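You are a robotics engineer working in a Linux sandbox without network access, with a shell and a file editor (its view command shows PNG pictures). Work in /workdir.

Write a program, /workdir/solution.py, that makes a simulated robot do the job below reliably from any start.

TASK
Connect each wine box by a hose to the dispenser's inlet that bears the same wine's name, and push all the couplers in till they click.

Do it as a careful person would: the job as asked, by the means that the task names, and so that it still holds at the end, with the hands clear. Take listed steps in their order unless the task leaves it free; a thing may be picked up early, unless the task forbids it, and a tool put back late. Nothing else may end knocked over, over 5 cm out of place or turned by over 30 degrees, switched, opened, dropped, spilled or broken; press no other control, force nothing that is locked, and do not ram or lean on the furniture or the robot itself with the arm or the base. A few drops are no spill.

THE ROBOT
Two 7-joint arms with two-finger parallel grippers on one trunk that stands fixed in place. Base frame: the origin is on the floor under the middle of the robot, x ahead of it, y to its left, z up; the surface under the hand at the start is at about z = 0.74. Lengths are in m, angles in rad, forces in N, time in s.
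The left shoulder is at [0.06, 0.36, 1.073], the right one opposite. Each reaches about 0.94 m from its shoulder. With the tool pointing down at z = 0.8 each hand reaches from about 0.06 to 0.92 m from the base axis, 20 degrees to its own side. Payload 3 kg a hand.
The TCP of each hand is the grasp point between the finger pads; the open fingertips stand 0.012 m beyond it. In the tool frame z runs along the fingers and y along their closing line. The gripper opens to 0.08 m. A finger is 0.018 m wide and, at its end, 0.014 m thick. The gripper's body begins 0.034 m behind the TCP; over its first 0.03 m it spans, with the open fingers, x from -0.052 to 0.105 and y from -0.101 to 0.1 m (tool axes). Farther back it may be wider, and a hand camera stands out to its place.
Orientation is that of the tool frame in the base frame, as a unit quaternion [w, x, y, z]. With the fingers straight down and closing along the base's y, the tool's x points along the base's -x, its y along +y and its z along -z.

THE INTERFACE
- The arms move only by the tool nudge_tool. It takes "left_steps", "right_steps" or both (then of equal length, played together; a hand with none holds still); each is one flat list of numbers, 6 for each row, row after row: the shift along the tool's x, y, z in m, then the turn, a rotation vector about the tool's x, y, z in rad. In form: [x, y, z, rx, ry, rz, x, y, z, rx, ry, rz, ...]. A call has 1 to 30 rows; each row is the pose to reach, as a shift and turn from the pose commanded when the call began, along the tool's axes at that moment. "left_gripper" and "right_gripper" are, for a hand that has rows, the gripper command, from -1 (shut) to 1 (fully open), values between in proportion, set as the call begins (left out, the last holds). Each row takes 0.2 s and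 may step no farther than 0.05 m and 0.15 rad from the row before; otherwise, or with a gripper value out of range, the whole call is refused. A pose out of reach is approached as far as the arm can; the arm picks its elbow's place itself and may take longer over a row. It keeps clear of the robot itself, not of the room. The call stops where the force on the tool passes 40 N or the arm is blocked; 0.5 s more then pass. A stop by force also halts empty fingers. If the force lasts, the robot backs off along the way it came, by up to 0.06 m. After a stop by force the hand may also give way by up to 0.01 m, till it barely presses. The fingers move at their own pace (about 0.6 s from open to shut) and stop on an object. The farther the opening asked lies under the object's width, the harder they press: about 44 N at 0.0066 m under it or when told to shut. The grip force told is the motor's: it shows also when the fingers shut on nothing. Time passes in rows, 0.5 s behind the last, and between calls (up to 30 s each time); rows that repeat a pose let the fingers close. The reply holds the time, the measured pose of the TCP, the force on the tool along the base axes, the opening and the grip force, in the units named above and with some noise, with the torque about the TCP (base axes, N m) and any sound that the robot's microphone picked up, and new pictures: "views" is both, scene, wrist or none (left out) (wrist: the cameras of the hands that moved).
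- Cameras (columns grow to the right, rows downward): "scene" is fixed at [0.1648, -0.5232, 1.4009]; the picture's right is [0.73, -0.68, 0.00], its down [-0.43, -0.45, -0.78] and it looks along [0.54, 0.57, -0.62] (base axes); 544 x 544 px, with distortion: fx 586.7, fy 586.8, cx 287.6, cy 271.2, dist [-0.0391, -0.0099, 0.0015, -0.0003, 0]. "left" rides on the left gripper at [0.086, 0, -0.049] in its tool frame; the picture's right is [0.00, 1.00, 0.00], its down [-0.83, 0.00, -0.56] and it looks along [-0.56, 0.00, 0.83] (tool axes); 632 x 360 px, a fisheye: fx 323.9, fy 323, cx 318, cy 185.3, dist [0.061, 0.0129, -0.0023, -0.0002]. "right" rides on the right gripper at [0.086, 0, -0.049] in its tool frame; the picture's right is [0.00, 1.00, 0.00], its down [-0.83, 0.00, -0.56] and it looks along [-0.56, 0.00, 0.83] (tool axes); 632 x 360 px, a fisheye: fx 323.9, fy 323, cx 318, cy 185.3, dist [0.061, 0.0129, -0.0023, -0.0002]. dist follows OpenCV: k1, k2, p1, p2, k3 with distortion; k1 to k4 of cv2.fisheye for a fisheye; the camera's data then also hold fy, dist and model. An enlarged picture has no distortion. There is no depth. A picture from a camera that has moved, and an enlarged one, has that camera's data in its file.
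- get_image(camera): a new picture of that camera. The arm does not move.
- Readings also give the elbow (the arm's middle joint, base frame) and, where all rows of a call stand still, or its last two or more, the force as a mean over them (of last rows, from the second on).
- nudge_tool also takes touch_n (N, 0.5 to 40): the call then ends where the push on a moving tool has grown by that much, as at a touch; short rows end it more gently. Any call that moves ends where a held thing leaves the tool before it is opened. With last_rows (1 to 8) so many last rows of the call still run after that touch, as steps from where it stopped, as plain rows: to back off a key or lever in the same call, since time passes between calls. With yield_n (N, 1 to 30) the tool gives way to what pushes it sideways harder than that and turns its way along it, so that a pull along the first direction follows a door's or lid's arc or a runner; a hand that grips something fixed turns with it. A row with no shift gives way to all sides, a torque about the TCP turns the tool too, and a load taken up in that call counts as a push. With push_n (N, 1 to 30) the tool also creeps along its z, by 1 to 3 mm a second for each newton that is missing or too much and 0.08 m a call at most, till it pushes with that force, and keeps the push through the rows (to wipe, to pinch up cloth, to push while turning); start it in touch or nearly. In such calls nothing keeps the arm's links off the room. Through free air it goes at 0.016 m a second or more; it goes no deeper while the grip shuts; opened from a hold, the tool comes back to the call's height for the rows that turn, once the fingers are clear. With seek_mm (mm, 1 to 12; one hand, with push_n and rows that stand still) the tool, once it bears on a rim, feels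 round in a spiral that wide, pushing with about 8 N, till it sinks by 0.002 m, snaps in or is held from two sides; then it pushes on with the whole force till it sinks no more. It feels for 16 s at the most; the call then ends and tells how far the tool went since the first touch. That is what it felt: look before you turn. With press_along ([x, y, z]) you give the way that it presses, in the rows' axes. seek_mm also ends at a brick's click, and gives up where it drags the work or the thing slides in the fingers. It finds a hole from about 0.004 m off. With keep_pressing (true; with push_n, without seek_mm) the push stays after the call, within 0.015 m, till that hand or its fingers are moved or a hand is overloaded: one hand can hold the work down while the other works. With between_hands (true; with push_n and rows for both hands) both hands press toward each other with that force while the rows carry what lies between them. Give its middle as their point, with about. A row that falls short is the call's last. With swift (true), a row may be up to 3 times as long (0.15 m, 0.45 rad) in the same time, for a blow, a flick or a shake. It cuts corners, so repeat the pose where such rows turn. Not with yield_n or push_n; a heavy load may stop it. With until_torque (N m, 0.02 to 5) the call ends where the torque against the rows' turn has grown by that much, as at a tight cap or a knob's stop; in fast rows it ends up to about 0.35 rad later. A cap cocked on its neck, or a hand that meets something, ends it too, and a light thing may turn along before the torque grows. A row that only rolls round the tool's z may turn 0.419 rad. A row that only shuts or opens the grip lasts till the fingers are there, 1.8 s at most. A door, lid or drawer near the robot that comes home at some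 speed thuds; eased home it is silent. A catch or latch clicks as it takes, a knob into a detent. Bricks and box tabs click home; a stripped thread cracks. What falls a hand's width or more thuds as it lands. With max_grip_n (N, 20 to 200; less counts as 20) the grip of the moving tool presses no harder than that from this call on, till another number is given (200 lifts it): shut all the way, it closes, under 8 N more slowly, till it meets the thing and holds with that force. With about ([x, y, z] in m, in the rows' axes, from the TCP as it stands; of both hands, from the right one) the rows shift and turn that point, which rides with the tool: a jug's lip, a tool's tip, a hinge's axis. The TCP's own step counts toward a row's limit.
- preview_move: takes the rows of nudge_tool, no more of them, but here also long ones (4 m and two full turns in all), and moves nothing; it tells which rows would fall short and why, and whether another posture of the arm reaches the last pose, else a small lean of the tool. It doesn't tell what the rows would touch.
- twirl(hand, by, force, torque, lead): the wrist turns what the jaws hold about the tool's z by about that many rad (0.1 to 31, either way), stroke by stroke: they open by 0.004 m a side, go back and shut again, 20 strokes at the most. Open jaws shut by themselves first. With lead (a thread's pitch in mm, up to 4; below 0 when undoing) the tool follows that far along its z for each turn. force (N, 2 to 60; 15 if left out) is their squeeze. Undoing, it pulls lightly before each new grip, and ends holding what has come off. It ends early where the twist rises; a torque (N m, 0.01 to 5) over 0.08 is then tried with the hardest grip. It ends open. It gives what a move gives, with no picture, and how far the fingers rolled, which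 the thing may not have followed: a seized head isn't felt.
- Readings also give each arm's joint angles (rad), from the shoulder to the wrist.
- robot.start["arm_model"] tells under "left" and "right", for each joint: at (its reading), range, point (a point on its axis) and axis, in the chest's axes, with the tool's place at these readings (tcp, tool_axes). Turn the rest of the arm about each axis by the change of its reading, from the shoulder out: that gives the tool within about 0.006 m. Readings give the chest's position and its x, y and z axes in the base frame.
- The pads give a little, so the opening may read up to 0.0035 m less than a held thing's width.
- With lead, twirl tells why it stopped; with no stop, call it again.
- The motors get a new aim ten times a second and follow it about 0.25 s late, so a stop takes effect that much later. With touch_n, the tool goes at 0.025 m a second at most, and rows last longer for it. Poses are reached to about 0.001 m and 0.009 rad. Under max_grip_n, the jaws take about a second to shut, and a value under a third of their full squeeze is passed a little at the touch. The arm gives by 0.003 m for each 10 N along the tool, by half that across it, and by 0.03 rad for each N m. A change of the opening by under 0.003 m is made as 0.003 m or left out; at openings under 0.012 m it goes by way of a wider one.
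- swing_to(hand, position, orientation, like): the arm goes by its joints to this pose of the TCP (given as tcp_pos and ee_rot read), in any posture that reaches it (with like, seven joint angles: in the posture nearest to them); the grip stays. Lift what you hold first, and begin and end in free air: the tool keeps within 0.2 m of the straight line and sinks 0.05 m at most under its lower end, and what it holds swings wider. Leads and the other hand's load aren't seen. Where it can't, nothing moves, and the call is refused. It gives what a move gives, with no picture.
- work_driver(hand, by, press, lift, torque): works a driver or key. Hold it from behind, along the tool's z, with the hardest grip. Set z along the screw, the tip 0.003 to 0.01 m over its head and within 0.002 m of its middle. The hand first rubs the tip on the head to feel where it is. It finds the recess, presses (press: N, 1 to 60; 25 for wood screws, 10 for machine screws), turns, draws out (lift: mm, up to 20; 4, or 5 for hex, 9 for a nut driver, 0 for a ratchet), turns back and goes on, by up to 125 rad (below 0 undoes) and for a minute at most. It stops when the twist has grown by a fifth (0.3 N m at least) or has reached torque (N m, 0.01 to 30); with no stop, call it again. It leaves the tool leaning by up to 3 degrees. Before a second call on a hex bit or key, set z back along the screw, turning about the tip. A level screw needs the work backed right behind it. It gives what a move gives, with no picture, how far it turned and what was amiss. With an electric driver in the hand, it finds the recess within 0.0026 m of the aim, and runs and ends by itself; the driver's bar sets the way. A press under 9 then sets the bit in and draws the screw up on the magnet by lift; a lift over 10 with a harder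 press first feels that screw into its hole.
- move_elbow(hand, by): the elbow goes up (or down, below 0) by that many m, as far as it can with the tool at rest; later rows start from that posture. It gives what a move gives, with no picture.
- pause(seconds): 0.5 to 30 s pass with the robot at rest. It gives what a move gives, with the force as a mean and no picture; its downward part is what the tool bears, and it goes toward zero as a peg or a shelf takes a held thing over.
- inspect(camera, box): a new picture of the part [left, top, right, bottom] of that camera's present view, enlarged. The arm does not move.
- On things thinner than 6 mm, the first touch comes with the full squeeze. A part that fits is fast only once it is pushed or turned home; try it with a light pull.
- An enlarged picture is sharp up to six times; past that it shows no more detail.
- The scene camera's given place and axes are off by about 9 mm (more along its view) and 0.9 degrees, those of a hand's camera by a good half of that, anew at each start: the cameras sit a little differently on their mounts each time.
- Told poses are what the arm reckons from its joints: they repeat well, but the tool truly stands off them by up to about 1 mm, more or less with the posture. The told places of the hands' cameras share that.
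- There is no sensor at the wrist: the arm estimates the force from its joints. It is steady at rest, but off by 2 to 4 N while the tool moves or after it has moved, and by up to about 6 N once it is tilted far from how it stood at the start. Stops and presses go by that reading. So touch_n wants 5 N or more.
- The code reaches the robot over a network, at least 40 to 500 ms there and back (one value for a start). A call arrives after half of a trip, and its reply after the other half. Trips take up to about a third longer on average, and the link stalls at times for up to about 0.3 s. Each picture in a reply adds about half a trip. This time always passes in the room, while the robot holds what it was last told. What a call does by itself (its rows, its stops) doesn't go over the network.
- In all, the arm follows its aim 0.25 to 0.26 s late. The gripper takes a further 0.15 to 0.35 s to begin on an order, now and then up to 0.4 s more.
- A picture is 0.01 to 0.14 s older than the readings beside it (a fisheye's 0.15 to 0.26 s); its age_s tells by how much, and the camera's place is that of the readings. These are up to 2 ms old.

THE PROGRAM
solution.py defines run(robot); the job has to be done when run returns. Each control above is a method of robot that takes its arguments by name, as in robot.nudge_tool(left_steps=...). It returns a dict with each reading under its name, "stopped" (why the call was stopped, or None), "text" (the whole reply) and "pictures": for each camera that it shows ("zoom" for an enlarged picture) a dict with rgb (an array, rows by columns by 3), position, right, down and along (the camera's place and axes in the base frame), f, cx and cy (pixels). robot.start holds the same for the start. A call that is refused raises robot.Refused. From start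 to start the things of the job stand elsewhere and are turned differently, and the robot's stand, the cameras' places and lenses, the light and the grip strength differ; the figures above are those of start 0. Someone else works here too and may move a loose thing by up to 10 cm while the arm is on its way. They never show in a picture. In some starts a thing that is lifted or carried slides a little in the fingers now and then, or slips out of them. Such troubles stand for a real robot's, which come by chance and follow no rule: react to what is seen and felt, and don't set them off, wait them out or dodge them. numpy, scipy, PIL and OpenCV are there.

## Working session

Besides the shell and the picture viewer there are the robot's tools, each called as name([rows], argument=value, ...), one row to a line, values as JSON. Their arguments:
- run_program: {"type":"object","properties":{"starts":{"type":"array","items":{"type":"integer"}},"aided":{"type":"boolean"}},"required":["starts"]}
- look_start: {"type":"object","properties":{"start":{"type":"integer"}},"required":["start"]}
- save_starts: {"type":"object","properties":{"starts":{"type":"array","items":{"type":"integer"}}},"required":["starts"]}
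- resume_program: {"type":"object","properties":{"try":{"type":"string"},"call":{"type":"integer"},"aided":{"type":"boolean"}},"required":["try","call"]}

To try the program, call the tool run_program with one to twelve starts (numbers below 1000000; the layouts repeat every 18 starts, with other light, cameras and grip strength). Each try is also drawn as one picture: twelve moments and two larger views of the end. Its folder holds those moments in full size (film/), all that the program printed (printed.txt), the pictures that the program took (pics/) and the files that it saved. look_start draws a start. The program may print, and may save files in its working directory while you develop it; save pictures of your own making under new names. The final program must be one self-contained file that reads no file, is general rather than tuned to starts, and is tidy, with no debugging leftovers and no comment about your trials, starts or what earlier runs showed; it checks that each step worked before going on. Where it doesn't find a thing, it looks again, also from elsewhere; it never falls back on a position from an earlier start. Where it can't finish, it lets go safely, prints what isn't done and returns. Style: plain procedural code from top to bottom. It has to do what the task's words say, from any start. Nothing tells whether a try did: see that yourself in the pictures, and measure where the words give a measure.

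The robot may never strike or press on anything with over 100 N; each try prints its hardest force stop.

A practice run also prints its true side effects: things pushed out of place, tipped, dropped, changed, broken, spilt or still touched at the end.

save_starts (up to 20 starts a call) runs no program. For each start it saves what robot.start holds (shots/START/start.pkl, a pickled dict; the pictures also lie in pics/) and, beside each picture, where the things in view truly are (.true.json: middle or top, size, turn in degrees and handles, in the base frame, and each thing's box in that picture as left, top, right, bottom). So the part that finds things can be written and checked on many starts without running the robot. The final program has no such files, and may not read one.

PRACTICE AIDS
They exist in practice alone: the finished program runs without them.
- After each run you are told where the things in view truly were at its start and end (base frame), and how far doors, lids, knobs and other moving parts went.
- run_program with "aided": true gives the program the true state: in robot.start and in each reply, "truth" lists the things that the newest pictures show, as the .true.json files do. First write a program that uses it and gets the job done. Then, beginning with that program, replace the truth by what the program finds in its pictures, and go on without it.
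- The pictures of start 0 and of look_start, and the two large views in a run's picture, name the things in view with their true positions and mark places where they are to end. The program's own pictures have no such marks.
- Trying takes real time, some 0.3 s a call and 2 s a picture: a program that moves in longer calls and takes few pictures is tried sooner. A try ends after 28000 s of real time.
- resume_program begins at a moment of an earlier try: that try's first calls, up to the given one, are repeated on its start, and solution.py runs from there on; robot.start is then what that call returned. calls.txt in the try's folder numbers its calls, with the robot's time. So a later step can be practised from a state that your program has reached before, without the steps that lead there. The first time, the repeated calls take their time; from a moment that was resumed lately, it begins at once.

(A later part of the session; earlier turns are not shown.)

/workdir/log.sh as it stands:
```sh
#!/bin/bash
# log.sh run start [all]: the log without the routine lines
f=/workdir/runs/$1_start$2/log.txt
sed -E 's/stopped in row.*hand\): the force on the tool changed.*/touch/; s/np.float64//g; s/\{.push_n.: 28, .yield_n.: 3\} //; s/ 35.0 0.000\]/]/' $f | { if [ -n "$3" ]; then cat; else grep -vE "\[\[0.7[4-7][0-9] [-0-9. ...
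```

```bash
cd /workdir; ./log.sh 030 125 | head -50; ls runs/030_start125/pics/*.png | xargs -n1 basename | grep -v zoom | tr '\n' ' '
```

```text
  106 === pair [0.228 0.106]
  106 offers [(4.6 l [72 34]) (7.1 r [70 -41]) (7.1 l [59 23]) (7.7 l [68 19]) (8.6 r [60 -36]) (9.0 r [71 -25]) (13.1 l [67 36]) (18.2
  113 grasp left [0.721 0.335 0.756 43.0 42.0 0.000] gap 0.045 cost 3.5 twist -45.0 pull 0
  127 grip gap 0.032
  127 lay down left [0.630 0.339 45.0]
  144 grasp left [0.628 0.338 0.756 95.0] gap 0.027 cost 0.270 twist 0.000 pull 0
  172 drawn to [0.620 0.475] moved [[0.717 -0.092 -79.0]] length [0.575] (5.4 0) [2.0 -0.100 1.9]
  174 drawn to [0.620 0.500] moved [[0.712 -0.067 -76.0]] length [0.574] (6.7 0) [0.100 -0.300 1.9]
  177 drawn to [0.620 0.525] moved [[0.705 -0.043 -75.0]] length [0.574] (6.9 0) [-1.2 0.100 1.3]
  180 drawn to [0.620 0.550] moved [[0.702 -0.018 -79.0]] length [0.574] (7.0 0) [1.3 0.300 3.8]
  184 grasp right [0.695 -0.016 0.761 -65.0] gap 0.060 cost 7.0 twist 15.0 pull 0
  197 grip right tip [33.7 -3.5 -13.8] way [-5.3 0.054] match 0.455 free 19.7 gap 16.8
  209 grip right tip [34.6 -3.5 -14.1] way [-5.2 0.421] match 0.515 free 20.6 gap 16.4
  220 push short -15.1 [5.4 31.4 0.041] [-24.3 0.000 1.6] heard: snap
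  251    ! left [[0.716 0.226 0.798 0.725 34.1 0.018]]  [heard: thud, thud] []
  251 grip left tip [31.8 -0.371 -7.8] way [0.251 1.2] match 0.562 free 17.5 gap 16.4
  274 === pair [0.036 -0.214]
  278 offers [(2.7 r [70 -40]) (3.0 r [63 -23]) (8.0 l [68 36]) (10.2 l [68 18])]
  284 grasp right [0.695 -0.400 0.756 -52.0] gap 0.060 cost 2.2 twist 35.0 pull 0
  298 grip right tip [42.9 0.719 -10.3] way [0.684 0.330] match 0.499 free 28.6 gap 16.8
  314 drawn to [0.631 -0.505] moved [[0.673 0.058 82.0]] length [0.565] (6.3 0) [-0.400 -0.200 0.200]
  316 drawn to [0.620 -0.530] moved [[0.671 0.032 82.0]] length [0.564] (6.3 0) [-0.300 -0.800 0.100]
  319 drawn to [0.620 -0.555] moved [[0.668 0.007 82.0]] length [0.563] (6.3 0) [-0.700 0.600 0.900]
  321 drawn to [0.620 -0.580] moved [[0.666 -0.017 83.0]] length [0.564] (6.3 0) [-0.900 1.2 0.100]
  326 grasp left [0.665 -0.023 0.761 81.0] gap 0.027 cost 6.3 twist 0.000 pull 0
  339 grip left tip [31.2 0.504 -12.9] way [1.8 0.754] match 0.615 free 16.9 gap 16.4
  353 grip left tip [31.6 0.444 -13.0] way [2.0 0.846] match 0.562 free 17.2 gap 16.4
  389 grip right tip [43.7 -0.423 -10.1] way [0.022 1.0] match 0.552 free 29.3 gap 16.4
  412 === pair [-0.104 -0.370]
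  417 offers [(5.3 r [63 -23]) (10.2 l [68 36])]
  422 grasp right [0.628 -0.223 0.756 -85.0] gap 0.034 cost 0.451 twist 10.0 pull 0
  436 grip right tip [32.6 0.628 -8.3] way [1.7 -0.104] match 0.482 free 18.3 gap 16.8
  460 drawn to [0.620 -0.576] moved [[0.635 -0.001 86.0]] length [0.575] (4.7 0.026) [-0.500 0.100 -0.200]
  463 drawn to [0.620 -0.601] moved [[0.633 -0.027 86.0]] length [0.574] (0.270 0) [-0.600 -1.9 0.000]
  468 grasp left [0.633 -0.032 0.756 86.0] gap 0.027 cost 0.270 twist 0.000 pull 0
  530 grip right tip [33.6 0.092 -8.5] way [0.128 0.403] match 0.447 free 19.3 gap 16.8
  541 push short -28.1 [-8.9 34.0 11.9] [-27.4 0.900 3.3] heard: snap
  556 === pair [0.353 -0.034]
  560 offers []
  565 === pair [0.353 -0.034]
  570 offers []
  575 === pair [0.354 -0.034]
  580 offers []
  585 === pair [0.353 -0.034]
  589 offers []
  594 === pair [0.354 -0.034]
  599 offers []
  606 === pair [0.353 -0.034]
  610 offers []
  615 === pair [0.353 -0.034]
000_left.png 000_right.png 000_scene.png 002_left.png 003_right.png 006_left.png 007_right.png 010_left.png 011_right.png 018_left.png 019_right.png 021_left.png 022_right.png 060_left.png 061_right.png 065_left.png 080_left.png 093_right.png 095_right.png 097_right.png 100_right.png 102_right.png 104_right.png 117_right.png 133_left.png 147_left.png 148_right.png 150_left.png 151_right.png 153_right.png 166_left.png 168_left.png 170_left.png 172_left.png 174_left.png 177_left.png 189_left.png 204_right.png 217_left.png 218_right.png 220_left.png 221_right.png 223_right.png 235_left.png 237_left.png 239_left.png 241_left.png 253_left.png 267_right.png 282_left.png 283_right.png 285_left.png 286_right.png 290_left.png 291_right.png 293_left.png 294_right.png 297_left.png 298_right.png 300_left.png 301_right.png 304_left.png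 305_right.png 307_left.png 308_right.png 312_left.png 313_right.png 315_left.png 316_right.png 319_left.png 320_right.png 322_left.png 323_right.png 326_left.png 327_right.png 329_left.png 330_right.png 333_left.png 334_right.png 
```

```bash
cd /workdir && wc -l src/*.py && cat src/a_head.py src/h_hoses.py src/z_main.py
```

```text
   41 src/a_head.py
   80 src/b_camera.py
  172 src/c_sockets.py
  101 src/d_couplers.py
  129 src/e_motion.py
  160 src/f_room.py
  137 src/g_boxes.py
  341 src/h_hoses.py
   40 src/z_main.py
 1201 total
"""Connect each wine box to the dispenser's inlet of the same wine.

The hand cameras are calibrated on the sockets, and boxes and inlets are paired by their names.
The boxes are eased back against the rail, which then takes the push.  For each hose, one hand
takes a coupler and draws it along until the other end shows itself by following; the other hand
takes that end, and each coupler is lined up by sight and pushed in till it clicks.

Lengths are in m and angles in degrees.  A hand's stance is [x, y, z, yaw, lean, roll].
"""
import contextlib
import itertools

import cv2
import numpy as np
from scipy import ndimage
from scipy.optimize import least_squares, linear_sum_assignment, minimize
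from scipy.spatial.transform import Rotation

SIDE = {"left": 1, "right": -1}
OTHER = {"left": "right", "right": "left"}
UP = np.array([0.0, 0.0, 1.0])
SHOULDER = np.array([0.06, 0.36, 1.073])
ELBOW_OUT = [-1.3, 0.9, 1.5, 2.43, -1.85, 0.9, -1.7]  # joint angles that keep the wrist well bent

# Sizes of the things.
TABLE = 0.74
SOCKET_Z = TABLE + 0.05
RING_RADIUS = 0.01105
BOX_DEPTH, BOX_WIDTH, BOX_HEIGHT = 0.17, 0.10, 0.135
DISPENSER_HEIGHT = 0.095
BODY_RADIUS, BODY_LENGTH = 0.009, 0.03
PIN_RADIUS, PIN_LENGTH = 0.0034, 0.013
HOSE_SPAN = 0.575  # between the middles of the two couplers of a straight hose
WINES = 4

# A coupler is held with the fingers leaning forward, the TCP behind and above its body's middle.
LEAN, GRIP_BACK, GRIP_RISE = 35, 0.0045, 0.0075
NOMINAL_GRIP = np.array([0.0223, 0, 0.0248]), np.array([0.819, 0, 0.574])  # the pin's tip and way in the tool's axes

# Heights of the TCP: over the boxes, and with a hose in tow.
HIGH, LOW = TABLE + 0.165, TABLE + 0.085


# ---------------------------------------------------------------- handling the hoses

def feel_grip(world, hand):
    """How the coupler sits in the fingers, as its pin's tip and way in the tool's axes; None if it can't be plugged so."""
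    if not holds(world, hand) or not 0.014 < finger_gap(world, hand) < 0.0178:
        say("grip gap", finger_gap(world, hand))  #D
        return None
    picture = world["robot"].inspect(camera=hand, box=[228, 180, 408, 360])["pictures"]["zoom"]
    view = make_view(picture, hand, world["mount"][hand])
    tip, way, match = fit_held(view, *tool(world, hand))
    finger_ends = np.array([[0.009, 0, 0.012], [-0.009, 0, 0.012]])
    free_length = ((tip - finger_ends) @ way).min()
    askew = np.degrees(np.arccos(min(way @ NOMINAL_GRIP[1], 1)))
    say("grip", hand, "tip", 1000 * hand_axes(0, LEAN, 0) @ tip, "way", np.degrees(hand_axes(0, LEAN, 0) @ way)[1:], "match", match, "free", 1000 * free_length, "gap", 1000 * finger_gap(world, hand))  #D
    keep("grip", view, tool(world, hand), tip, way)  #D
    return (tip, way) if match > 0.35 and free_length > PIN_LENGTH + 0.001 and askew < 18 else None


def look_down_on(world, hand, near, yaw, within):
    """Find the coupler at this pose from right above it; give it, those round it and the picture, or None."""
    for _ in range(3):
        above = np.r_[np.r_[near[:2], HIGH] - 0.042 * heading(yaw), yaw, LEAN, 0]
        hover(world, {hand: above}, still=3, **{hand + "_gripper": 1.0})
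        view = look(world, hand)
        couplers = lying_couplers(world, [view])
        pose = min(couplers, key=lambda c: apart(c, near) + abs(wrap(c[2] - near[2])) / 3000, default=None)
        say("look down", hand, near, "found", pose)  #D
        if pose is None or apart(pose, near) > within:
            return None
        if apart(pose, near) < 0.03:
            break
        near = pose
    return pose, couplers, view


def grasp(world, hand, plan):
    """Come down as planned and shut the fingers; tell whether they hold something."""
    goal = plan["stance"]
    say("grasp", hand, goal, "gap", plan["gap"], "cost", plan["cost"], "twist", plan["twist"], "pull", plan["pull"])  #D
    move(world, {hand: at_level(goal, HIGH)}, **{hand + "_gripper": plan["gap"] / 0.04 - 1})
    if move(world, {hand: at_level(goal, goal[2] + 0.02)}, step=0.02, touch_n=10):
        move(world, {hand: goal}, step=0.004, still=1, touch_n=8)
    say("landed", 1000 * (tool(world, hand)[0] - goal[:3]))  #D
    if np.linalg.norm(tool(world, hand)[0] - goal[:3]) > 0.008:
        return False
    set_fingers(world, hand, 0)
    return holds(world, hand)


def let_go(world, hand):
    set_fingers(world, hand, max(finger_gap(world, hand) + 0.014, 0.025))
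    rise(world, hand, HIGH)


def tow(world, goals, height=LOW):
    """Carry couplers to these stances at this height and clear of the boxes; tell whether nothing held them back."""
    for hand in goals:
        bend_wrist(world, hand)
    legs = [{hand: at_level(stance(world, hand), height) for hand in goals}, {hand: at_level(goal, height) for hand, goal in goals.items()}]
    path = np.vstack([np.linspace(legs[0][hand], legs[1][hand], 20) for hand in goals])
    if clearance(hand_hull(path, np.full(len(path), 0.02)), standing_blocks(world["sockets"])).min() < 0.004:
        legs[1:1] = [{hand: np.r_[min(pose[0], 0.63), pose[1:]] for hand, pose in leg.items()} for leg in legs]
    legs = [leg for leg, last in zip(legs + [goals], [{hand: stance(world, hand) for hand in goals}] + legs)
            if any(np.abs(leg[hand] - last[hand]).max() > 0.003 for hand in goals)]
    return all(move(world, leg, step=0.025, turn=6, touch_n=12) for leg in legs)


def lay_down(world, hand, pose, lean):
    """Lay the held coupler on the table at this pose, and let go."""
    place = on_table(pose, np.array([-GRIP_BACK]), np.zeros(1))[0] + (GRIP_RISE + 0.001) * UP
    say("lay down", hand, pose)  #D
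    tow(world, {hand: np.r_[place[:2], LOW, pose[2], lean, 0]})
    move(world, {hand: at_level(stance(world, hand), place[2])}, step=0.005, touch_n=7)
    let_go(world, hand)


def waiting_stance(hand, socket):
    """Where a hand keeps the hose nearly straight while its other end is at this socket, so that no loop hangs off the table."""
    return np.array([0.66, socket["place"][1] + SIDE[hand] * 0.45, LOW, SIDE[hand] * 60, LEAN, 0])


def put_aside(world, hand):
    """Lay what the hand holds on bare table, with the hose stretched out if its other end is plugged."""
    for pair in world["pairs"]:
        if holds(world, hand) and pair[OTHER[hand]]["filled"] and not pair[hand]["filled"]:
            tow(world, {hand: waiting_stance(hand, pair[OTHER[hand]])})
    if holds(world, hand):
        lay_down(world, hand, free_spot(world, hand, look(world, hand), stance(world, hand)[[0, 1, 3]]), LEAN)


def take(world, hand, near, yaw, within):
    """Pick up the coupler at this pose so that it can be plugged, pulling it clear or laying it out anew where need be."""
    for _ in range(4):
        found = look_down_on(world, hand, near, yaw, within)
        plan = found and plan_grasp(world, hand, *found)
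        if not plan:
            return False
        near, yaw = found[0], plan["stance"][3]
        gripped = grasp(world, hand, plan)
        if gripped and plan["pull"]:
            way = -plan["pull"] * heading(near[2])
            way[0] += np.clip(0.68 - near[0] - way[0], -0.05, 0)
            shift(world, hand, way + 0.002 * UP, step=0.005, touch_n=10)
            near = near + np.r_[(tool(world, hand)[0] - plan["stance"][:3])[:2], 0]
        elif gripped and finger_gap(world, hand) > 0.012:
            shift(world, hand, 0.03 * UP, step=0.015, still=3)
            world["grip"][hand] = feel_grip(world, hand)
            if world["grip"][hand]:
                return True
            if holds(world, hand):
                near = free_spot(world, hand, found[2], near)
                crosswise = plan["twist"] * (finger_gap(world, hand) > 0.026)
                lay_down(world, hand, near + [0, 0, crosswise], plan["stance"][4])
                near[:2], yaw = tool(world, hand)[0][:2], near[2]
        if holds(world, hand):
            let_go(world, hand)
        world["tried"].append(plan["stance"])
    return False


def outer_limit(world, hand, socket):
    """How far out on a hand's side its end may lie, if it is to reach its socket without going round a plugged hose."""
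    plugged = [SIDE[hand] * s["place"][1] for s in world["sockets"] if s["filled"]]
    return min([out - 0.035 for out in plugged if out > SIDE[hand] * socket["place"][1]], default=np.inf)


def draw_out(world, hand, limit):
    """Draw the held hose along till its other end follows, is within the limit and is free to be taken.

    The other hand watches from above.  Give that end's pose and the yaw to take it with, or None.
    """
    other, before, patience = OTHER[hand], [], 0
    for out in np.arange(max(SIDE[hand] * tool(world, hand)[0][1] + 0.01, HOSE_SPAN - limit - 0.025), HOSE_SPAN + 0.15, 0.025):
        goal = at_level(stance(world, hand), LOW)
        way = out - SIDE[hand] * goal[1]
        goal[:2] += np.clip(0.62 - goal[0], -0.6 * way, 0.6 * way), SIDE[hand] * way
        if goal[0] < 0.65:
            goal[3] += np.clip(SIDE[hand] * 80 - goal[3], -500 * way, 500 * way)
        if not tow(world, {hand: goal}) or not holds(world, hand):
            return None
        if not before or SIDE[other] * tool(world, other)[0][1] > HOSE_SPAN - out + 0.06:
            hover(world, {other: mirrored(other, 0.6, HOSE_SPAN - out - 0.04, HIGH + 0.04, 0, LEAN)}, still=3, **{other + "_gripper": 1.0})
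        view = look(world, other)
        couplers = lying_couplers(world, [view])
        gone = [b for b in before if all(apart(b, c) > 0.008 for c in couplers)]
        moved = [c for c in couplers if all(apart(c, b) > 0.008 for b in before) and any(apart(c, g) < 0.04 for g in gone)]
        ends = [c for c in moved if abs(apart(c, goal) - HOSE_SPAN) < 0.025]
        before = couplers
        plan = len(ends) == 1 and plan_grasp(world, other, ends[0], couplers, view)
        say("drawn to", goal[:2], "moved", moved, "length", [apart(c, goal) for c in moved], plan and (plan["cost"], plan["pull"]), world["now"][hand + "_ft_force"])  #D
        if plan and not plan["pull"]:
            patience += 2 if out < HOSE_SPAN + 0.07 else 15
            about_to_pass_under = (np.abs(crossings(world, view, ends[0]) + 0.035) < 0.013).any()
            if plan["cost"] < patience + 6 * about_to_pass_under:
                world["spare"] += [c for c in couplers if c is not ends[0]]
                return ends[0], plan["stance"][3]
    return None


def guess_hoses(couplers):
    """The couplers two by two as they are likely to share a hose; a lone one gets a made-up mate."""
    options = [(abs(apart(a, b) - HOSE_SPAN - 0.01) + 0.3 * abs(a[0] - b[0]), a, b) for a, b in itertools.combinations(couplers, 2)]
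    options += [(0.1, a, np.array([a[0], a[1] - np.sign(a[2]) * HOSE_SPAN, -a[2]])) for a in couplers]
    hoses = []
    for _, *ends in sorted(options, key=lambda option: option[0]):
        if not any(has_end(hose, end) for hose in hoses for end in ends):
            hoses.append(ends)
    return hoses


def has_end(hose, coupler):
    return any(end is coupler for end in hose)


def hardship(world, hose, pairs):
    """How awkward a hose is for the last of these pairs, once the others are plugged and their hoses lie over it."""
    plugged = [s for s in world["sockets"] if s["filled"]] + [s for pair in pairs[:-1] for s in pair.values()]
    first_end = max(hose, key=lambda end: end[1] if pairs[-1]["left"]["box"] else -end[1])
    aside = min([abs((np.r_[first_end[:2], 0] - s["place"]) @ heading(s["yaw"] + 90)) for s in plugged], default=1)
    middle = np.mean([end[0] - 0.15 * heading(end[2])[0] for end in hose])
    return np.clip(250 * (0.06 - aside), 0, 5) + len(plugged) * max(30 * (middle - 0.66), 15 * (0.61 - middle), 0)


def total_hardship(world, hoses, coupler, pairs):
    """The least hardship of all these pairs, if the first gets this coupler's hose."""
    costs = np.array([[hardship(world, hose, pairs[:k + 1]) + 100 * ((k == 0) != has_end(hose, coupler))
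                       for k in range(len(pairs))] for hose in hoses])
    return costs[linear_sum_assignment(costs)].sum()


def take_first_end(world, pairs, views):
    """Take a coupler for the first of these pairs, by choice on the box's side and of a hose that would be awkward later."""
    if len(lying_couplers(world, views)) < sum(not s["filled"] for s in world["sockets"]):
        views = views + look_from(world, 0.59, 0.42, 0.26, 0, 40)
    couplers = lying_couplers(world, views)
    hoses, offers = guess_hoses(couplers), []
    for (hand, socket), pose in itertools.product(pairs[0].items(), couplers):
        view = min(views, key=lambda v: apart(v["place"], pose))
        plan = SIDE[hand] * heading(pose[2])[1] > -0.3 and plan_grasp(world, hand, pose, couplers, view)
        if plan:
            detour = 0 if socket["box"] else 1.5 if outer_limit(world, hand, socket) > 1 else 5
            astray = 10 * max(0.1 - SIDE[hand] * pose[1], 0)
            offers.append((0.6 * plan["cost"] + detour + astray + total_hardship(world, hoses, pose, pairs), hand, pose, plan["stance"]))
    say("offers", [(round(o[0], 1), o[1][0], (100 * o[2][:2]).round().astype(int).tolist()) for o in sorted(offers, key=lambda o: o[0])])  #D
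    if not offers:
        return False
    _, hand, pose, goal = min(offers, key=lambda offer: offer[0])
    taken = take(world, hand, pose, goal[3], 0.12)
    world["tried"].append(goal)
    world["spare"] = couplers
    return taken


def take_other_end(world, pair):
    """With one end of a hose in a hand, get the other end into the other hand; tell whether both hold."""
    limits = {hand: outer_limit(world, hand, pair[hand]) for hand in SIDE}
    for _ in range(4):
        lead = next((hand for hand in SIDE if holds(world, hand)), None)
        end = lead and draw_out(world, lead, min(limits[OTHER[lead]], 0.1 if pair[lead]["box"] else 1))
        if not end:
            return False
        if take(world, OTHER[lead], *end, 0.025) and holds(world, lead):
            if pair[lead]["box"] or SIDE[lead] * tool(world, lead)[0][1] < limits[lead]:
                return True
            put_aside(world, lead)
    return False


def take_again(world, hand):
    """Pick up the end that this hand held last: the coupler near that place that is not one of the spare hoses'."""
    place = world["held_at"][hand]
    for offset in ((0, 0), (-0.06, 0.12), (-0.06, -0.12)):
        hover(world, {hand: np.r_[np.clip(place[0] + offset[0], 0.55, 0.66), place[1] + offset[1], HIGH + 0.05, 0, LEAN, 0]},
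              still=3, **{hand + "_gripper": 1.0})
        couplers = lying_couplers(world, [look(world, hand)])
        loose = [c for c in couplers if apart(c, place) < 0.25 and not any(apart(c, s) < 0.02 and abs(wrap(c[2] - s[2])) < 30 for s in world["spare"])]
        say("again", hand, place, loose)  #D
        if loose:
            return take(world, hand, min(loose, key=lambda c: apart(c, place)), 0, 0.04)
    return False


def sight_socket(world, hand, socket):
    """Measure a socket from just in front of it, with the camera that also sees the pin; tell whether it was there."""
    view = look(world, hand)
    ring = ring_near(view, socket["place"], socket["yaw"])
    zoom = look_closer(world, view, ring, 70)
    keep("ring", view, zoom, {k: v for k, v in socket.items() if k != "views"}, tool(world, hand))  #D
    place, yaw, sharpness = fit_mouth(zoom, ring, socket["yaw"])
    say("socket", place, yaw, "by", 1000 * (place - socket["place"]), yaw - socket["yaw"], "sharp", sharpness)  #D
    if sharpness < 0.45 or abs(place[2] - SOCKET_Z) > 0.004:
        return False
    socket.update(place=place, yaw=yaw)
    return True


def slide_in(world, hand, socket, roll):
    """Slide the lined-up pin into the mouth of its socket; tell whether it went in."""
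    grip = world["grip"][hand]
    if move(world, {hand: line_up(hand, socket, grip, 0.004, roll)}, step=0.012, still=2):
        move(world, {hand: line_up(hand, socket, grip, -0.007, roll)}, step=0.001, touch_n=6)
    place, axes = tool(world, hand)
    say("slid", 1000 * (socket["place"] - place - axes @ grip[0]) @ heading(socket["yaw"]), world["now"][hand + "_ft_force"])  #D
    return (place + axes @ grip[0] - socket["place"]) @ heading(socket["yaw"]) > 0.0023


def push_home(world, hand, socket):
    """Push the coupler in, turning along with a box that gives way; tell whether it clicked."""
    yaw = socket["yaw"]
    for force in (28, 30, 30, 30):
        place, axes = tool(world, hand)
        nudge(world, {hand: np.zeros((12, 6))}, push_n=force, yield_n=3, press_along=(heading(yaw) @ axes).tolist())
        say("push short", 1000 * (socket["place"] - tool(world, hand)[0] - tool(world, hand)[1] @ world["grip"][hand][0]) @ heading(socket["yaw"]), stance(world, hand)[3:], world["now"][hand + "_ft_force"], world["heard"])  #D
        if world["heard"].rfind("snap") > world["heard"].rfind("pop"):
            return True
        if not holds(world, hand):
            break
        if socket["box"]:
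            turn = np.clip((place - tool(world, hand)[0]) @ heading(yaw + 90) / BOX_DEPTH, -0.1, 0.1)
            nudge(world, {hand: np.r_[0, 0, 0, turn * UP @ axes]}, about=world["grip"][hand][0].tolist())
            yaw += np.degrees(turn)
    return False


def plug(world, hand, socket):
    """Line the held coupler up with its socket by sight, push it home and let go.

    A coupler that sits badly in the fingers is laid down, to be taken anew.  Tell whether the work
    can go on without a new look at the boxes.
    """
    other = OTHER[hand]
    for attempt in range(3):
        roll, room = plug_room(world["sockets"], hand, socket, world["grip"][hand])
        say("plug", hand, socket["place"], "roll", roll, "room", room)  #D
        if room < 0.001:
            break
        goals = {hand: line_up(hand, socket, world["grip"][hand], 0.042, roll)}
        if holds(world, other):
            goals[other] = waiting_stance(other, socket)
        if not (tow(world, goals, HIGH if socket["box"] else LOW) if attempt == 0 else move(world, goals, step=0.005)):
            return not all(holds(world, each) for each in goals)
        world["grip"][hand] = feel_grip(world, hand)
        if not sight_socket(world, hand, socket):
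            return False
        if not world["grip"][hand]:
            break
        world["heard"] = ""
        entered = slide_in(world, hand, socket, roll)
        if entered and push_home(world, hand, socket):
            socket["filled"] = True
            set_fingers(world, hand, 0.028)
            shift(world, hand, -0.04 * tool(world, hand)[1][:, 2], step=0.015)
            hover(world, {hand: mirrored(hand, 0.58, max(0.36, SIDE[hand] * socket["place"][1]), HIGH + 0.05, 0, LEAN)})
            return True
        shift(world, hand, -0.03 * heading(socket["yaw"]), step=0.004)
        if entered or not holds(world, hand):
            return False
    put_aside(world, hand)
    return True


def connect(world, pairs, views):
    """Join the first of these pairs by one hose, the inlet first, or finish that job where one end is in already."""
    pair = pairs[0]
    going = ends_in(pair) or take_first_end(world, pairs, views)
    for _ in range(8):
        todo = sorted([hand for hand in SIDE if not pair[hand]["filled"]], key=lambda hand: pair[hand]["box"])
        if not todo:
            world["tried"] = []
        if not going or not todo:
            return
        if all(holds(world, hand) for hand in todo):
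            going = plug(world, todo[0], pair[todo[0]])
        else:
            going = take_again(world, todo[0]) if len(todo) == 1 else take_other_end(world, pair)


def ends_in(pair):
    return sum(socket["filled"] for socket in pair.values())


# ---------------------------------------------------------------- the job

def plugging_turn(world, pair):
    """Half-done pairs come first, then short loops near the middle, so that later hoses have few of them to get past."""
    middle = np.mean([s["place"][1] for s in world["sockets"] if not s["box"]])
    left, right = (socket["place"][1] - middle for socket in pair.values())
    return left - right + 0.2 * abs(left + right) - ends_in(pair)


def unfinished(world):
    return sorted([pair for pair in world["pairs"] if ends_in(pair) < 2], key=lambda pair: plugging_turn(world, pair))


def run(robot):
    world = {"robot": robot, "now": robot.start, "heard": "", "mount": {hand: np.zeros(6) for hand in SIDE},
             "sockets": [], "pairs": [], "grip": {}, "held_at": {}, "spare": [], "tried": []}
    views = first_look(world)
    if views is None:
        print("Not done: I could not find all boxes and inlets, so no hose is connected.")
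        return
    world["pairs"] = pair_by_name(world["sockets"])
    for _ in range(WINES + 6):
        try:
            views = settle_boxes(world, views)
            say("=== pair", [s["place"][1] for s in unfinished(world)[0].values()])  #D
            connect(world, unfinished(world), views)
        except robot.Refused as refusal:
            print("A move was refused:", refusal)
        for hand in SIDE:
            put_aside(world, hand)
        views = look_over(world)
        update_sockets(world, views)
        if not unfinished(world):
            print("Done: every box is connected to its inlet, and each coupler has clicked.")
            return
    for pair in unfinished(world):
        box = next(socket for socket in pair.values() if socket["box"])
        print(f"Not done: the box at y = {box['place'][1]:.2f} m is not connected to its inlet.")
```

```bash
cd /workdir && ls runs/030_start125/ runs/030_start125/film && W=200 ./log.sh 030 125 | head -120
```

```text
runs/030_start125/:
calls.txt
film
film.png
grip001.pkl
grip002.pkl
grip003.pkl
grip005.pkl
grip007.pkl
grip008.pkl
grip009.pkl
grip011.pkl
grip013.pkl
grip014.pkl
grip015.pkl
grip017.pkl
log.txt
pics
printed.txt
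ring004.pkl
ring006.pkl
ring010.pkl
ring012.pkl
ring016.pkl
ring018.pkl
solution.py

runs/030_start125/film:
00_0s.png
01_23s.png
02_58s.png
03_95s.png
04_121s.png
05_154s.png
06_207s.png
07_259s.png
08_326s.png
09_431s.png
10_535s.png
11_626s.png
  106 === pair [0.228 0.106]
  106 offers [(4.6 l [72 34]) (7.1 r [70 -41]) (7.1 l [59 23]) (7.7 l [68 19]) (8.6 r [60 -36]) (9.0 r [71 -25]) (13.1 l [67 36]) (18.2 r [63 -23])]
  113 grasp left [0.721 0.335 0.756 43.0 42.0 0.000] gap 0.045 cost 3.5 twist -45.0 pull 0
  127 grip gap 0.032
  127 lay down left [0.630 0.339 45.0]
  144 grasp left [0.628 0.338 0.756 95.0] gap 0.027 cost 0.270 twist 0.000 pull 0
  172 drawn to [0.620 0.475] moved [[0.717 -0.092 -79.0]] length [0.575] (5.4 0) [2.0 -0.100 1.9]
  174 drawn to [0.620 0.500] moved [[0.712 -0.067 -76.0]] length [0.574] (6.7 0) [0.100 -0.300 1.9]
  177 drawn to [0.620 0.525] moved [[0.705 -0.043 -75.0]] length [0.574] (6.9 0) [-1.2 0.100 1.3]
  180 drawn to [0.620 0.550] moved [[0.702 -0.018 -79.0]] length [0.574] (7.0 0) [1.3 0.300 3.8]
  184 grasp right [0.695 -0.016 0.761 -65.0] gap 0.060 cost 7.0 twist 15.0 pull 0
  197 grip right tip [33.7 -3.5 -13.8] way [-5.3 0.054] match 0.455 free 19.7 gap 16.8
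  209 grip right tip [34.6 -3.5 -14.1] way [-5.2 0.421] match 0.515 free 20.6 gap 16.4
  220 push short -15.1 [5.4 31.4 0.041] [-24.3 0.000 1.6] heard: snap
  251    ! left [[0.716 0.226 0.798 0.725 34.1 0.018]]  [heard: thud, thud] []
  251 grip left tip [31.8 -0.371 -7.8] way [0.251 1.2] match 0.562 free 17.5 gap 16.4
  274 === pair [0.036 -0.214]
  278 offers [(2.7 r [70 -40]) (3.0 r [63 -23]) (8.0 l [68 36]) (10.2 l [68 18])]
  284 grasp right [0.695 -0.400 0.756 -52.0] gap 0.060 cost 2.2 twist 35.0 pull 0
  298 grip right tip [42.9 0.719 -10.3] way [0.684 0.330] match 0.499 free 28.6 gap 16.8
  314 drawn to [0.631 -0.505] moved [[0.673 0.058 82.0]] length [0.565] (6.3 0) [-0.400 -0.200 0.200]
  316 drawn to [0.620 -0.530] moved [[0.671 0.032 82.0]] length [0.564] (6.3 0) [-0.300 -0.800 0.100]
  319 drawn to [0.620 -0.555] moved [[0.668 0.007 82.0]] length [0.563] (6.3 0) [-0.700 0.600 0.900]
  321 drawn to [0.620 -0.580] moved [[0.666 -0.017 83.0]] length [0.564] (6.3 0) [-0.900 1.2 0.100]
  326 grasp left [0.665 -0.023 0.761 81.0] gap 0.027 cost 6.3 twist 0.000 pull 0
  339 grip left tip [31.2 0.504 -12.9] way [1.8 0.754] match 0.615 free 16.9 gap 16.4
  353 grip left tip [31.6 0.444 -13.0] way [2.0 0.846] match 0.562 free 17.2 gap 16.4
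  389 grip right tip [43.7 -0.423 -10.1] way [0.022 1.0] match 0.552 free 29.3 gap 16.4
  412 === pair [-0.104 -0.370]
  417 offers [(5.3 r [63 -23]) (10.2 l [68 36])]
  422 grasp right [0.628 -0.223 0.756 -85.0] gap 0.034 cost 0.451 twist 10.0 pull 0
  436 grip right tip [32.6 0.628 -8.3] way [1.7 -0.104] match 0.482 free 18.3 gap 16.8
  460 drawn to [0.620 -0.576] moved [[0.635 -0.001 86.0]] length [0.575] (4.7 0.026) [-0.500 0.100 -0.200]
  463 drawn to [0.620 -0.601] moved [[0.633 -0.027 86.0]] length [0.574] (0.270 0) [-0.600 -1.9 0.000]
  468 grasp left [0.633 -0.032 0.756 86.0] gap 0.027 cost 0.270 twist 0.000 pull 0
  530 grip right tip [33.6 0.092 -8.5] way [0.128 0.403] match 0.447 free 19.3 gap 16.8
  541 push short -28.1 [-8.9 34.0 11.9] [-27.4 0.900 3.3] heard: snap
  556 === pair [0.353 -0.034]
  560 offers []
  565 === pair [0.353 -0.034]
  570 offers []
  575 === pair [0.354 -0.034]
  580 offers []
  585 === pair [0.353 -0.034]
  589 offers []
  594 === pair [0.354 -0.034]
  599 offers []
  606 === pair [0.353 -0.034]
  610 offers []
  615 === pair [0.353 -0.034]
  620 offers []
```

```bash
cd /workdir && cat src/e_motion.py src/f_room.py
```

```text
# ---------------------------------------------------------------- moving and looking

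def hand_axes(yaw, lean, roll):
    """Tool axes with the camera side toward yaw, the fingers leaning that way, rolled about that heading."""
    angles = np.stack(np.broadcast_arrays(yaw, roll, np.negative(lean)), -1)
    return Rotation.from_euler("ZXY", angles, degrees=True).as_matrix() @ np.diag([1.0, -1.0, -1.0])


def stance_of(hand, place, axes):
    yaw, roll, lean = Rotation.from_matrix(axes @ np.diag([1.0, -1.0, -1.0])).as_euler("ZXY", degrees=True)
    return np.array([*place, wrap(yaw - 90 * SIDE[hand]) + 90 * SIDE[hand], -lean, roll])


def tool(world, hand):
    w, x, y, z = world["now"][hand + "_ee_rot"]
    return np.array(world["now"][hand + "_tcp_pos"], float), Rotation.from_quat([x, y, z, w]).as_matrix()


def stance(world, hand):
    return stance_of(hand, *tool(world, hand))


def nudge(world, rows, **options):
    """Play rows ({hand: rows}) and keep the readings and what was heard."""
    steps = {hand + "_steps": [float(v) for v in np.ravel(own)] for hand, own in rows.items()}
    holding = [hand for hand in SIDE if holds(world, hand)]
    reply = world["robot"].nudge_tool(**steps, **options)
    world["now"] = {**world["now"], **reply}
    world["held_at"].update({hand: tool(world, hand)[0] for hand in holding})
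    world["heard"] += " ".join(line for line in reply["text"].splitlines() if line.startswith("heard"))
    trace(world, rows, options, reply)  #D
    return reply


def move(world, goals, step=0.04, turn=7, still=0, **options):
    """Go straight to these stances ({hand: stance}); tell whether nothing stopped the way."""
    starts = {hand: stance(world, hand) for hand in goals}
    ways = {hand: np.asarray(goals[hand]) - starts[hand] for hand in goals}
    count = int(max(max(np.linalg.norm(way[:3]) / step, np.abs(way[3:]).sum() / turn) for way in ways.values())) + 1
    shares = np.r_[np.arange(1, count + 1) / count, np.ones(still)]
    for part in np.array_split(shares, (len(shares) - 1) // 30 + 1):
        rows = {}
        for hand in goals:
            place, axes = tool(world, hand)
            path = starts[hand] + np.outer(part, ways[hand])
            turns = Rotation.from_matrix(axes.T @ hand_axes(*path[:, 3:].T)).as_rotvec()
            rows[hand] = np.hstack([(path[:, :3] - place) @ axes, turns])
        if nudge(world, rows, **options)["stopped"]:
            return False
        if any(np.linalg.norm(tool(world, hand)[0] - (starts[hand] + part[-1] * ways[hand])[:3]) > 0.012 for hand in goals):
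            return False
    return True


def shift(world, hand, by, **options):
    return move(world, {hand: stance(world, hand) + [*by, 0, 0, 0]}, **options)


def rise(world, hand, height):
    """Go straight up to this height, unless the hand is there already."""
    place, _ = tool(world, hand)
    return place[2] > height - 0.003 or shift(world, hand, (height - place[2]) * UP)


def at_level(goal, height):
    return np.r_[goal[:2], height, goal[3:]]


def bend_wrist(world, hand):
    """Lower the elbow outward before the wrist gets so straight that it would flip over."""
    joints = world["now"][hand + "_joint angles"]
    if 0 < joints[5] < 0.4 and joints[4] < -1:
        world["now"] = {**world["now"], **world["robot"].move_elbow(hand=hand, by=-0.04)}
        say("elbow", hand, np.array(joints), np.array(world["now"][hand + "_joint angles"]))  #D


def reset_posture(world, hand):
    """Swing an empty arm that stands high in free air to its best posture, with the hand ending where it is."""
    now = world["now"]
    if now[hand + "_joint angles"][5] < 0.55 and now[hand + "_tcp_pos"][2] > HIGH + 0.06:
        pose = {"position": list(now[hand + "_tcp_pos"]), "orientation": list(now[hand + "_ee_rot"])}
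        with contextlib.suppress(world["robot"].Refused):
            world["now"] = {**now, **world["robot"].swing_to(hand=hand, like=ELBOW_OUT, **pose)}
        say("swing", hand, np.array(now[hand + "_joint angles"]), np.array(world["now"][hand + "_joint angles"]))  #D


def hover(world, goals, **options):
    """Take empty hands to these stances by a way that leads over the boxes; an idle hand makes room."""
    for hand, goal in list(goals.items()):
        idle = OTHER[hand]
        crowding = 0.47 - SIDE[hand] * (goal[1] - tool(world, idle)[0][1])
        if idle not in goals and not holds(world, idle) and crowding > 0:
            now = stance(world, idle)
            goals[idle] = np.r_[now[0], now[1] + SIDE[idle] * crowding, max(now[2], HIGH), now[3:]]
    for hand in goals:
        rise(world, hand, HIGH)
        bend_wrist(world, hand)
    return move(world, goals, **options)


def set_fingers(world, hand, gap):
    nudge(world, {hand: np.zeros(6)}, **{hand + "_gripper": gap / 0.04 - 1})


def finger_gap(world, hand):
    return world["now"][hand + "_finger_gap"]


def holds(world, hand):
    return finger_gap(world, hand) > 0.003 and world["now"][hand + "_grasp_force"] > 8


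def look(world, hand):
    picture = world["robot"].get_image(camera=hand)["pictures"][hand]
    return make_view(picture, hand, world["mount"][hand])


def look_closer(world, view, point, half):
    """An enlarged picture round this point, from the camera that took the view."""
    height, width = view["rgb"].shape[:2]
    u, v = np.clip(project(view, point), half, [width - half, height - half]).astype(int).tolist()
    reply = world["robot"].inspect(camera=view["hand"], box=[u - half, v - half, u + half, v + half])
    return make_view(reply["pictures"]["zoom"], view["hand"], world["mount"][view["hand"]])


def mirrored(hand, x, y, z, yaw, lean):
    return np.array([x, SIDE[hand] * y, z, SIDE[hand] * yaw, lean, 0])


# ---------------------------------------------------------------- room for the hand

def hand_hull(stances, gaps=None):
    """Points on the outside of the gripper in these stances; with gaps, on its opened fingers too."""
    bar = np.linspace(-0.101, 0.101, 13)
    body = [(x, y, z) for half, z in ((0.017, -0.034), (0.025, -0.07), (0.025, -0.11)) for x in (-half, half) for y in bar]
    body += [(x, y, z) for x, z in ((-0.052, -0.046), (-0.052, -0.084)) for y in (-0.025, -0.008, 0.008, 0.025)]
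    body += [(x, y, z) for x, z in ((0.0965, -0.052), (0.112, -0.071), (0.077, -0.065)) for y in (-0.013, 0.013)]
    points = np.broadcast_to(body, (len(stances), len(body), 3))
    if gaps is not None:
        finger = [(x, y, z) for x, z in ((0.009, 0.012), (0, 0.012), (-0.009, 0.012), (-0.009, 0)) for y in (0, 0.007, 0.014)]
        finger = np.array(finger + [(-0.011, 0.026, -0.02), (0.011, 0.026, -0.02)]) + np.reshape(gaps, (-1, 1, 1)) * [0, 0.5, 0]
        points = np.concatenate([points, finger, finger * [1, -1, 1]], 1)
    return stances[:, None, :3] + points @ hand_axes(*stances[:, 3:].T).transpose(0, 2, 1)


def standing_blocks(sockets):
    """The boxes, the dispenser and the plugged couplers, as (place, yaw, near end, far end, half width, top)."""
    blocks = [(s["place"], s["yaw"], 0, BOX_DEPTH, BOX_WIDTH / 2, TABLE + (BOX_HEIGHT if s["box"] else DISPENSER_HEIGHT)) for s in sockets]
    return blocks + [(s["place"], s["yaw"], -0.05, 0, BODY_RADIUS, SOCKET_Z + BODY_RADIUS) for s in sockets if s["filled"]]


def lying_blocks(couplers):
    places = [(np.r_[pose[:2], 0], pose[2]) for pose in couplers]
    bodies = [(*place, -BODY_LENGTH / 2, BODY_LENGTH / 2, BODY_RADIUS, TABLE + 2 * BODY_RADIUS) for place in places]
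    return bodies + [(*place, -0.025, 0.028, PIN_RADIUS, TABLE + BODY_RADIUS + PIN_RADIUS) for place in places]


def clearance(points, blocks):
    """How far each set of points keeps from the blocks; below nought where it enters one."""
    least = np.full(points.shape[:-2], 1.0)
    for place, yaw, near, far, half, top in blocks:
        ahead, left = (points - place) @ heading(yaw), (points - place) @ heading(yaw + 90)
        outside = np.maximum(np.maximum(near - ahead, ahead - far), np.maximum(np.abs(left) - half, points[..., 2] - top))
        least = np.minimum(least, outside.min(-1))
    return least


def spare_reach(hand, stances):
    """How much farther the arm could stretch in these stances; below nought where it falls short."""
    along = hand_axes(*np.moveaxis(stances[..., 3:], -1, 0))[..., 2]
    wrist = stances[..., :3] - 0.207 * along - SHOULDER * [1, SIDE[hand], 1]
    axial = (wrist * along).sum(-1)
    spare = 0.71 - np.hypot(axial, np.linalg.norm(wrist - axial[..., None] * along, axis=-1) - 0.088)
    return np.where(np.abs(SIDE[hand] * stances[..., 3] - 50) <= 95, spare, -1)


def on_hose(view, points):
    """Which of these points have a hose or a coupler at them."""
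    values, inside = sample(view, points, tints(view))
    return inside & (values[..., 0] > 0.3) & (values[..., 2] > 0.2)


def clutter_round(view, pose):
    """The points round a lying coupler that other hoses cover."""
    ahead, left = (np.ravel(grid) for grid in np.meshgrid(np.arange(-0.13, 0.061, 0.002), np.arange(-0.06, 0.061, 0.002)))
    own = (np.abs(left) < np.where(np.abs(ahead) < 0.019, 0.0125, np.maximum(0.007, -0.18 * ahead))) & (ahead < 0.031)
    points = on_table(pose, ahead, left)
    return points[on_hose(view, points) & ~own]


def raised_hoses(sockets):
    """Points on the stretch of each plugged hose that stands off the table."""
    stretches = [s["place"] - np.outer(np.arange(0.04, 0.115, 0.003), heading(s["yaw"])) for s in sockets if s["filled"]]
    return np.reshape(stretches, (-1, 3))


def crossings(world, view, pose):
    """How far ahead of a lying coupler's middle other hoses cross its line."""
    ahead = np.arange(-0.06, 0.05, 0.002)
    left, right = (ahead[on_hose(view, on_table(pose, ahead, np.full_like(ahead, lane)))] for lane in (0.015, -0.015))
    seen = np.add.outer(left, right)[np.abs(np.subtract.outer(left, right)) < 0.02] / 2
    raised = raised_hoses(world["sockets"]) - np.r_[pose[:2], 0]
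    return np.unique(np.r_[seen, (raised @ heading(pose[2]))[np.abs(raised @ heading(pose[2] + 90)) < 0.012]].round(3))


def swept(points, stances, gaps, near, far):
    """How many of these points the fingers sweep as they shut in each stance, between near and far ahead of the TCP."""
    ahead, left = (((points - stances[:, None, :3]) * heading(stances[:, 3:4] + turn)).sum(-1) for turn in (0, 90))
    return ((np.abs(left) < gaps[:, None] / 2 + 0.015) & (ahead > near) & (ahead < far)).sum(1)


def best_grip(world, hand, pose, couplers, view, holds_at):
    """The best stance and opening to grip at one of these places (behind a coupler's middle, raised); None where there is no room.

    The hand lines up with the coupler where it can, else it comes askew and its fingers turn the
    coupler as they shut.  They keep off other hoses, or grip high enough to pass over one that lies alongside.
    """
    choices = itertools.product(range(-65, 66, 5), (25, LEAN, 42, 49), (0.023, 0.027, 0.034, 0.045, 0.06, 0.08), (-0.005, 0, 0.005), holds_at)
    twist, lean, gaps, aside, back, rise = np.array([(*choice[:-1], *choice[-1]) for choice in choices]).T
    yaws = wrap(pose[2] + twist - 90 * SIDE[hand]) + 90 * SIDE[hand]
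    stances = np.column_stack([on_table(pose, -back, aside * gaps / 0.05) + np.outer(GRIP_RISE + rise, UP), yaws, lean, 0 * lean])
    cost = (twist / 30) ** 2 + ((lean - LEAN) / 12) ** 2 + 10 * gaps + 40 * np.abs(aside) + 400 * rise + 80 * (back - GRIP_BACK)
    needed = 0.02 + 0.015 * np.abs(np.sin(np.radians(twist))) + 0.1 * (back - GRIP_BACK)
    fit = (spare_reach(hand, stances) > 0) & (gaps * np.cos(np.radians(twist)) > needed)
    stances, twist, gaps, rise, cost = (values[fit] for values in (stances, twist, gaps, rise, cost))

    others = lying_blocks([c for c in couplers if 0.01 < apart(c, pose) < 0.16])
    hull = hand_hull(stances, gaps)
    between = on_table(stances[:, [0, 1, 3]], np.zeros(9), np.linspace(-0.5, 0.5, 9) * gaps[:, None])
    room = np.min([clearance(hull, standing_blocks(world["sockets"])) - 0.003, clearance(hull, others + lying_blocks([pose])) - 0.001,
                   clearance(between, others) - 0.003], 0)
    across = on_table(pose, *(np.ravel(grid) for grid in np.meshgrid(crossings(world, view, pose), np.linspace(-0.03, 0.03, 13))))
    straddling = swept(np.vstack([across, raised_hoses(world["sockets"])]), stances, gaps, -0.012, 0.016) > 0
    cost += 200 * np.maximum(0.003 - room, 0) + 100 * ((room < 0) | straddling)
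    clutter = clutter_round(view, pose)
    cost += np.where(rise > 0, 3, 12) * np.minimum(swept(clutter, stances, gaps, -0.006, 0.01) / 12, 1)
    cost += np.minimum(swept(clutter, stances, gaps, -0.025, 0.015) / 40, 1)
    for tried in world["tried"]:
        cost += 3 * (np.hypot(*(stances - tried)[:, :2].T) < 0.02) * (1 + (np.abs(stances[:, 3] - tried[3]) < 12))
    if not (cost < 100).any():
        return None
    best = cost.argmin()
    return {"stance": stances[best], "twist": twist[best], "gap": gaps[best], "cost": cost[best], "pull": 0}


def plan_grasp(world, hand, pose, couplers, view):
    """How to take a coupler; one that lies under another hose or in a tight spot is first pulled clear by its own hose."""
    across = crossings(world, view, pose)
    free = not ((across > -0.022) & (across < 0.034)).any()
    plan = free and best_grip(world, hand, pose, couplers, view, [(GRIP_BACK, 0), (GRIP_BACK, 0.005)])
    if plan:
        return plan
    pull = 0.055 - across[(across > -0.05) & (across < 0.034)].min(initial=0.045)
    plan = best_grip(world, hand, pose, couplers, view, [(max(pull - 0.025, 0.035) + more, 0) for more in (0, 0.012, 0.024)])
    return plan and {**plan, "pull": pull, "cost": plan["cost"] + 2}


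def free_spot(world, hand, view, near):
    """A pose near this one, on bare table, where a coupler can be taken with the hand in line."""
    middle = np.mean([s["place"][1] for s in world["sockets"] if not s["box"]])
    ys = np.clip(near[1], middle - 0.45, middle + 0.45) + np.arange(-0.08, 0.081, 0.01)
    poses = np.array(list(itertools.product(np.arange(0.58, 0.71, 0.01), ys, SIDE[hand] * np.arange(0, 91, 15))))
    stances = np.column_stack([on_table(poses, np.zeros(1), np.zeros(1))[:, 0] + GRIP_RISE * UP, poses[:, 2], np.outer(np.ones(len(poses)), [LEAN, 0])])
    room = np.minimum(clearance(hand_hull(stances, np.full(len(poses), 0.04)), standing_blocks(world["sockets"])), spare_reach(hand, stances))
    ahead, left = (np.ravel(grid) for grid in np.meshgrid(np.arange(-0.03, 0.031, 0.004), np.arange(-0.032, 0.033, 0.004)))
    cost = 30 * on_hose(view, on_table(poses, ahead, left)).mean(1) + 100 * np.maximum(0.02 - room, 0)
    cost += 10 * np.hypot(*(poses - near)[:, :2].T) + np.abs(wrap(poses[:, 2] - near[2])) / 60
    if holds(world, OTHER[hand]):
        cost += 200 * np.maximum(np.hypot(*(poses[:, :2] - tool(world, OTHER[hand])[0][:2]).T) - HOSE_SPAN + 0.02, 0)
    return poses[cost.argmin()]


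def line_up(hand, socket, grip, short, roll):
    """The stance that sets the held pin on the socket's axis, with its tip this far short of the mouth."""
    tip, way = grip
    righting = Rotation.align_vectors([hand_axes(0, LEAN, 0)[0]], [way])[0].as_matrix()
    axes = hand_axes(socket["yaw"], LEAN, roll) @ righting
    return stance_of(hand, socket["place"] - short * heading(socket["yaw"]) - axes @ tip, axes)


def plug_room(sockets, hand, socket, grip=NOMINAL_GRIP):
    """The roll about the pin that suits this socket best, and the room that the hand then has."""
    rolls = np.arange(-21, 22, 3)
    stances = np.array([line_up(hand, socket, grip, -PIN_LENGTH, roll) for roll in rolls])
    room = clearance(hand_hull(stances), standing_blocks(sockets))
    best = np.argmax(np.minimum(room, 0.012) + 3 * np.minimum(spare_reach(hand, stances), 0.004) - 0.0001 * np.abs(rolls))
    return rolls[best], room[best]
```

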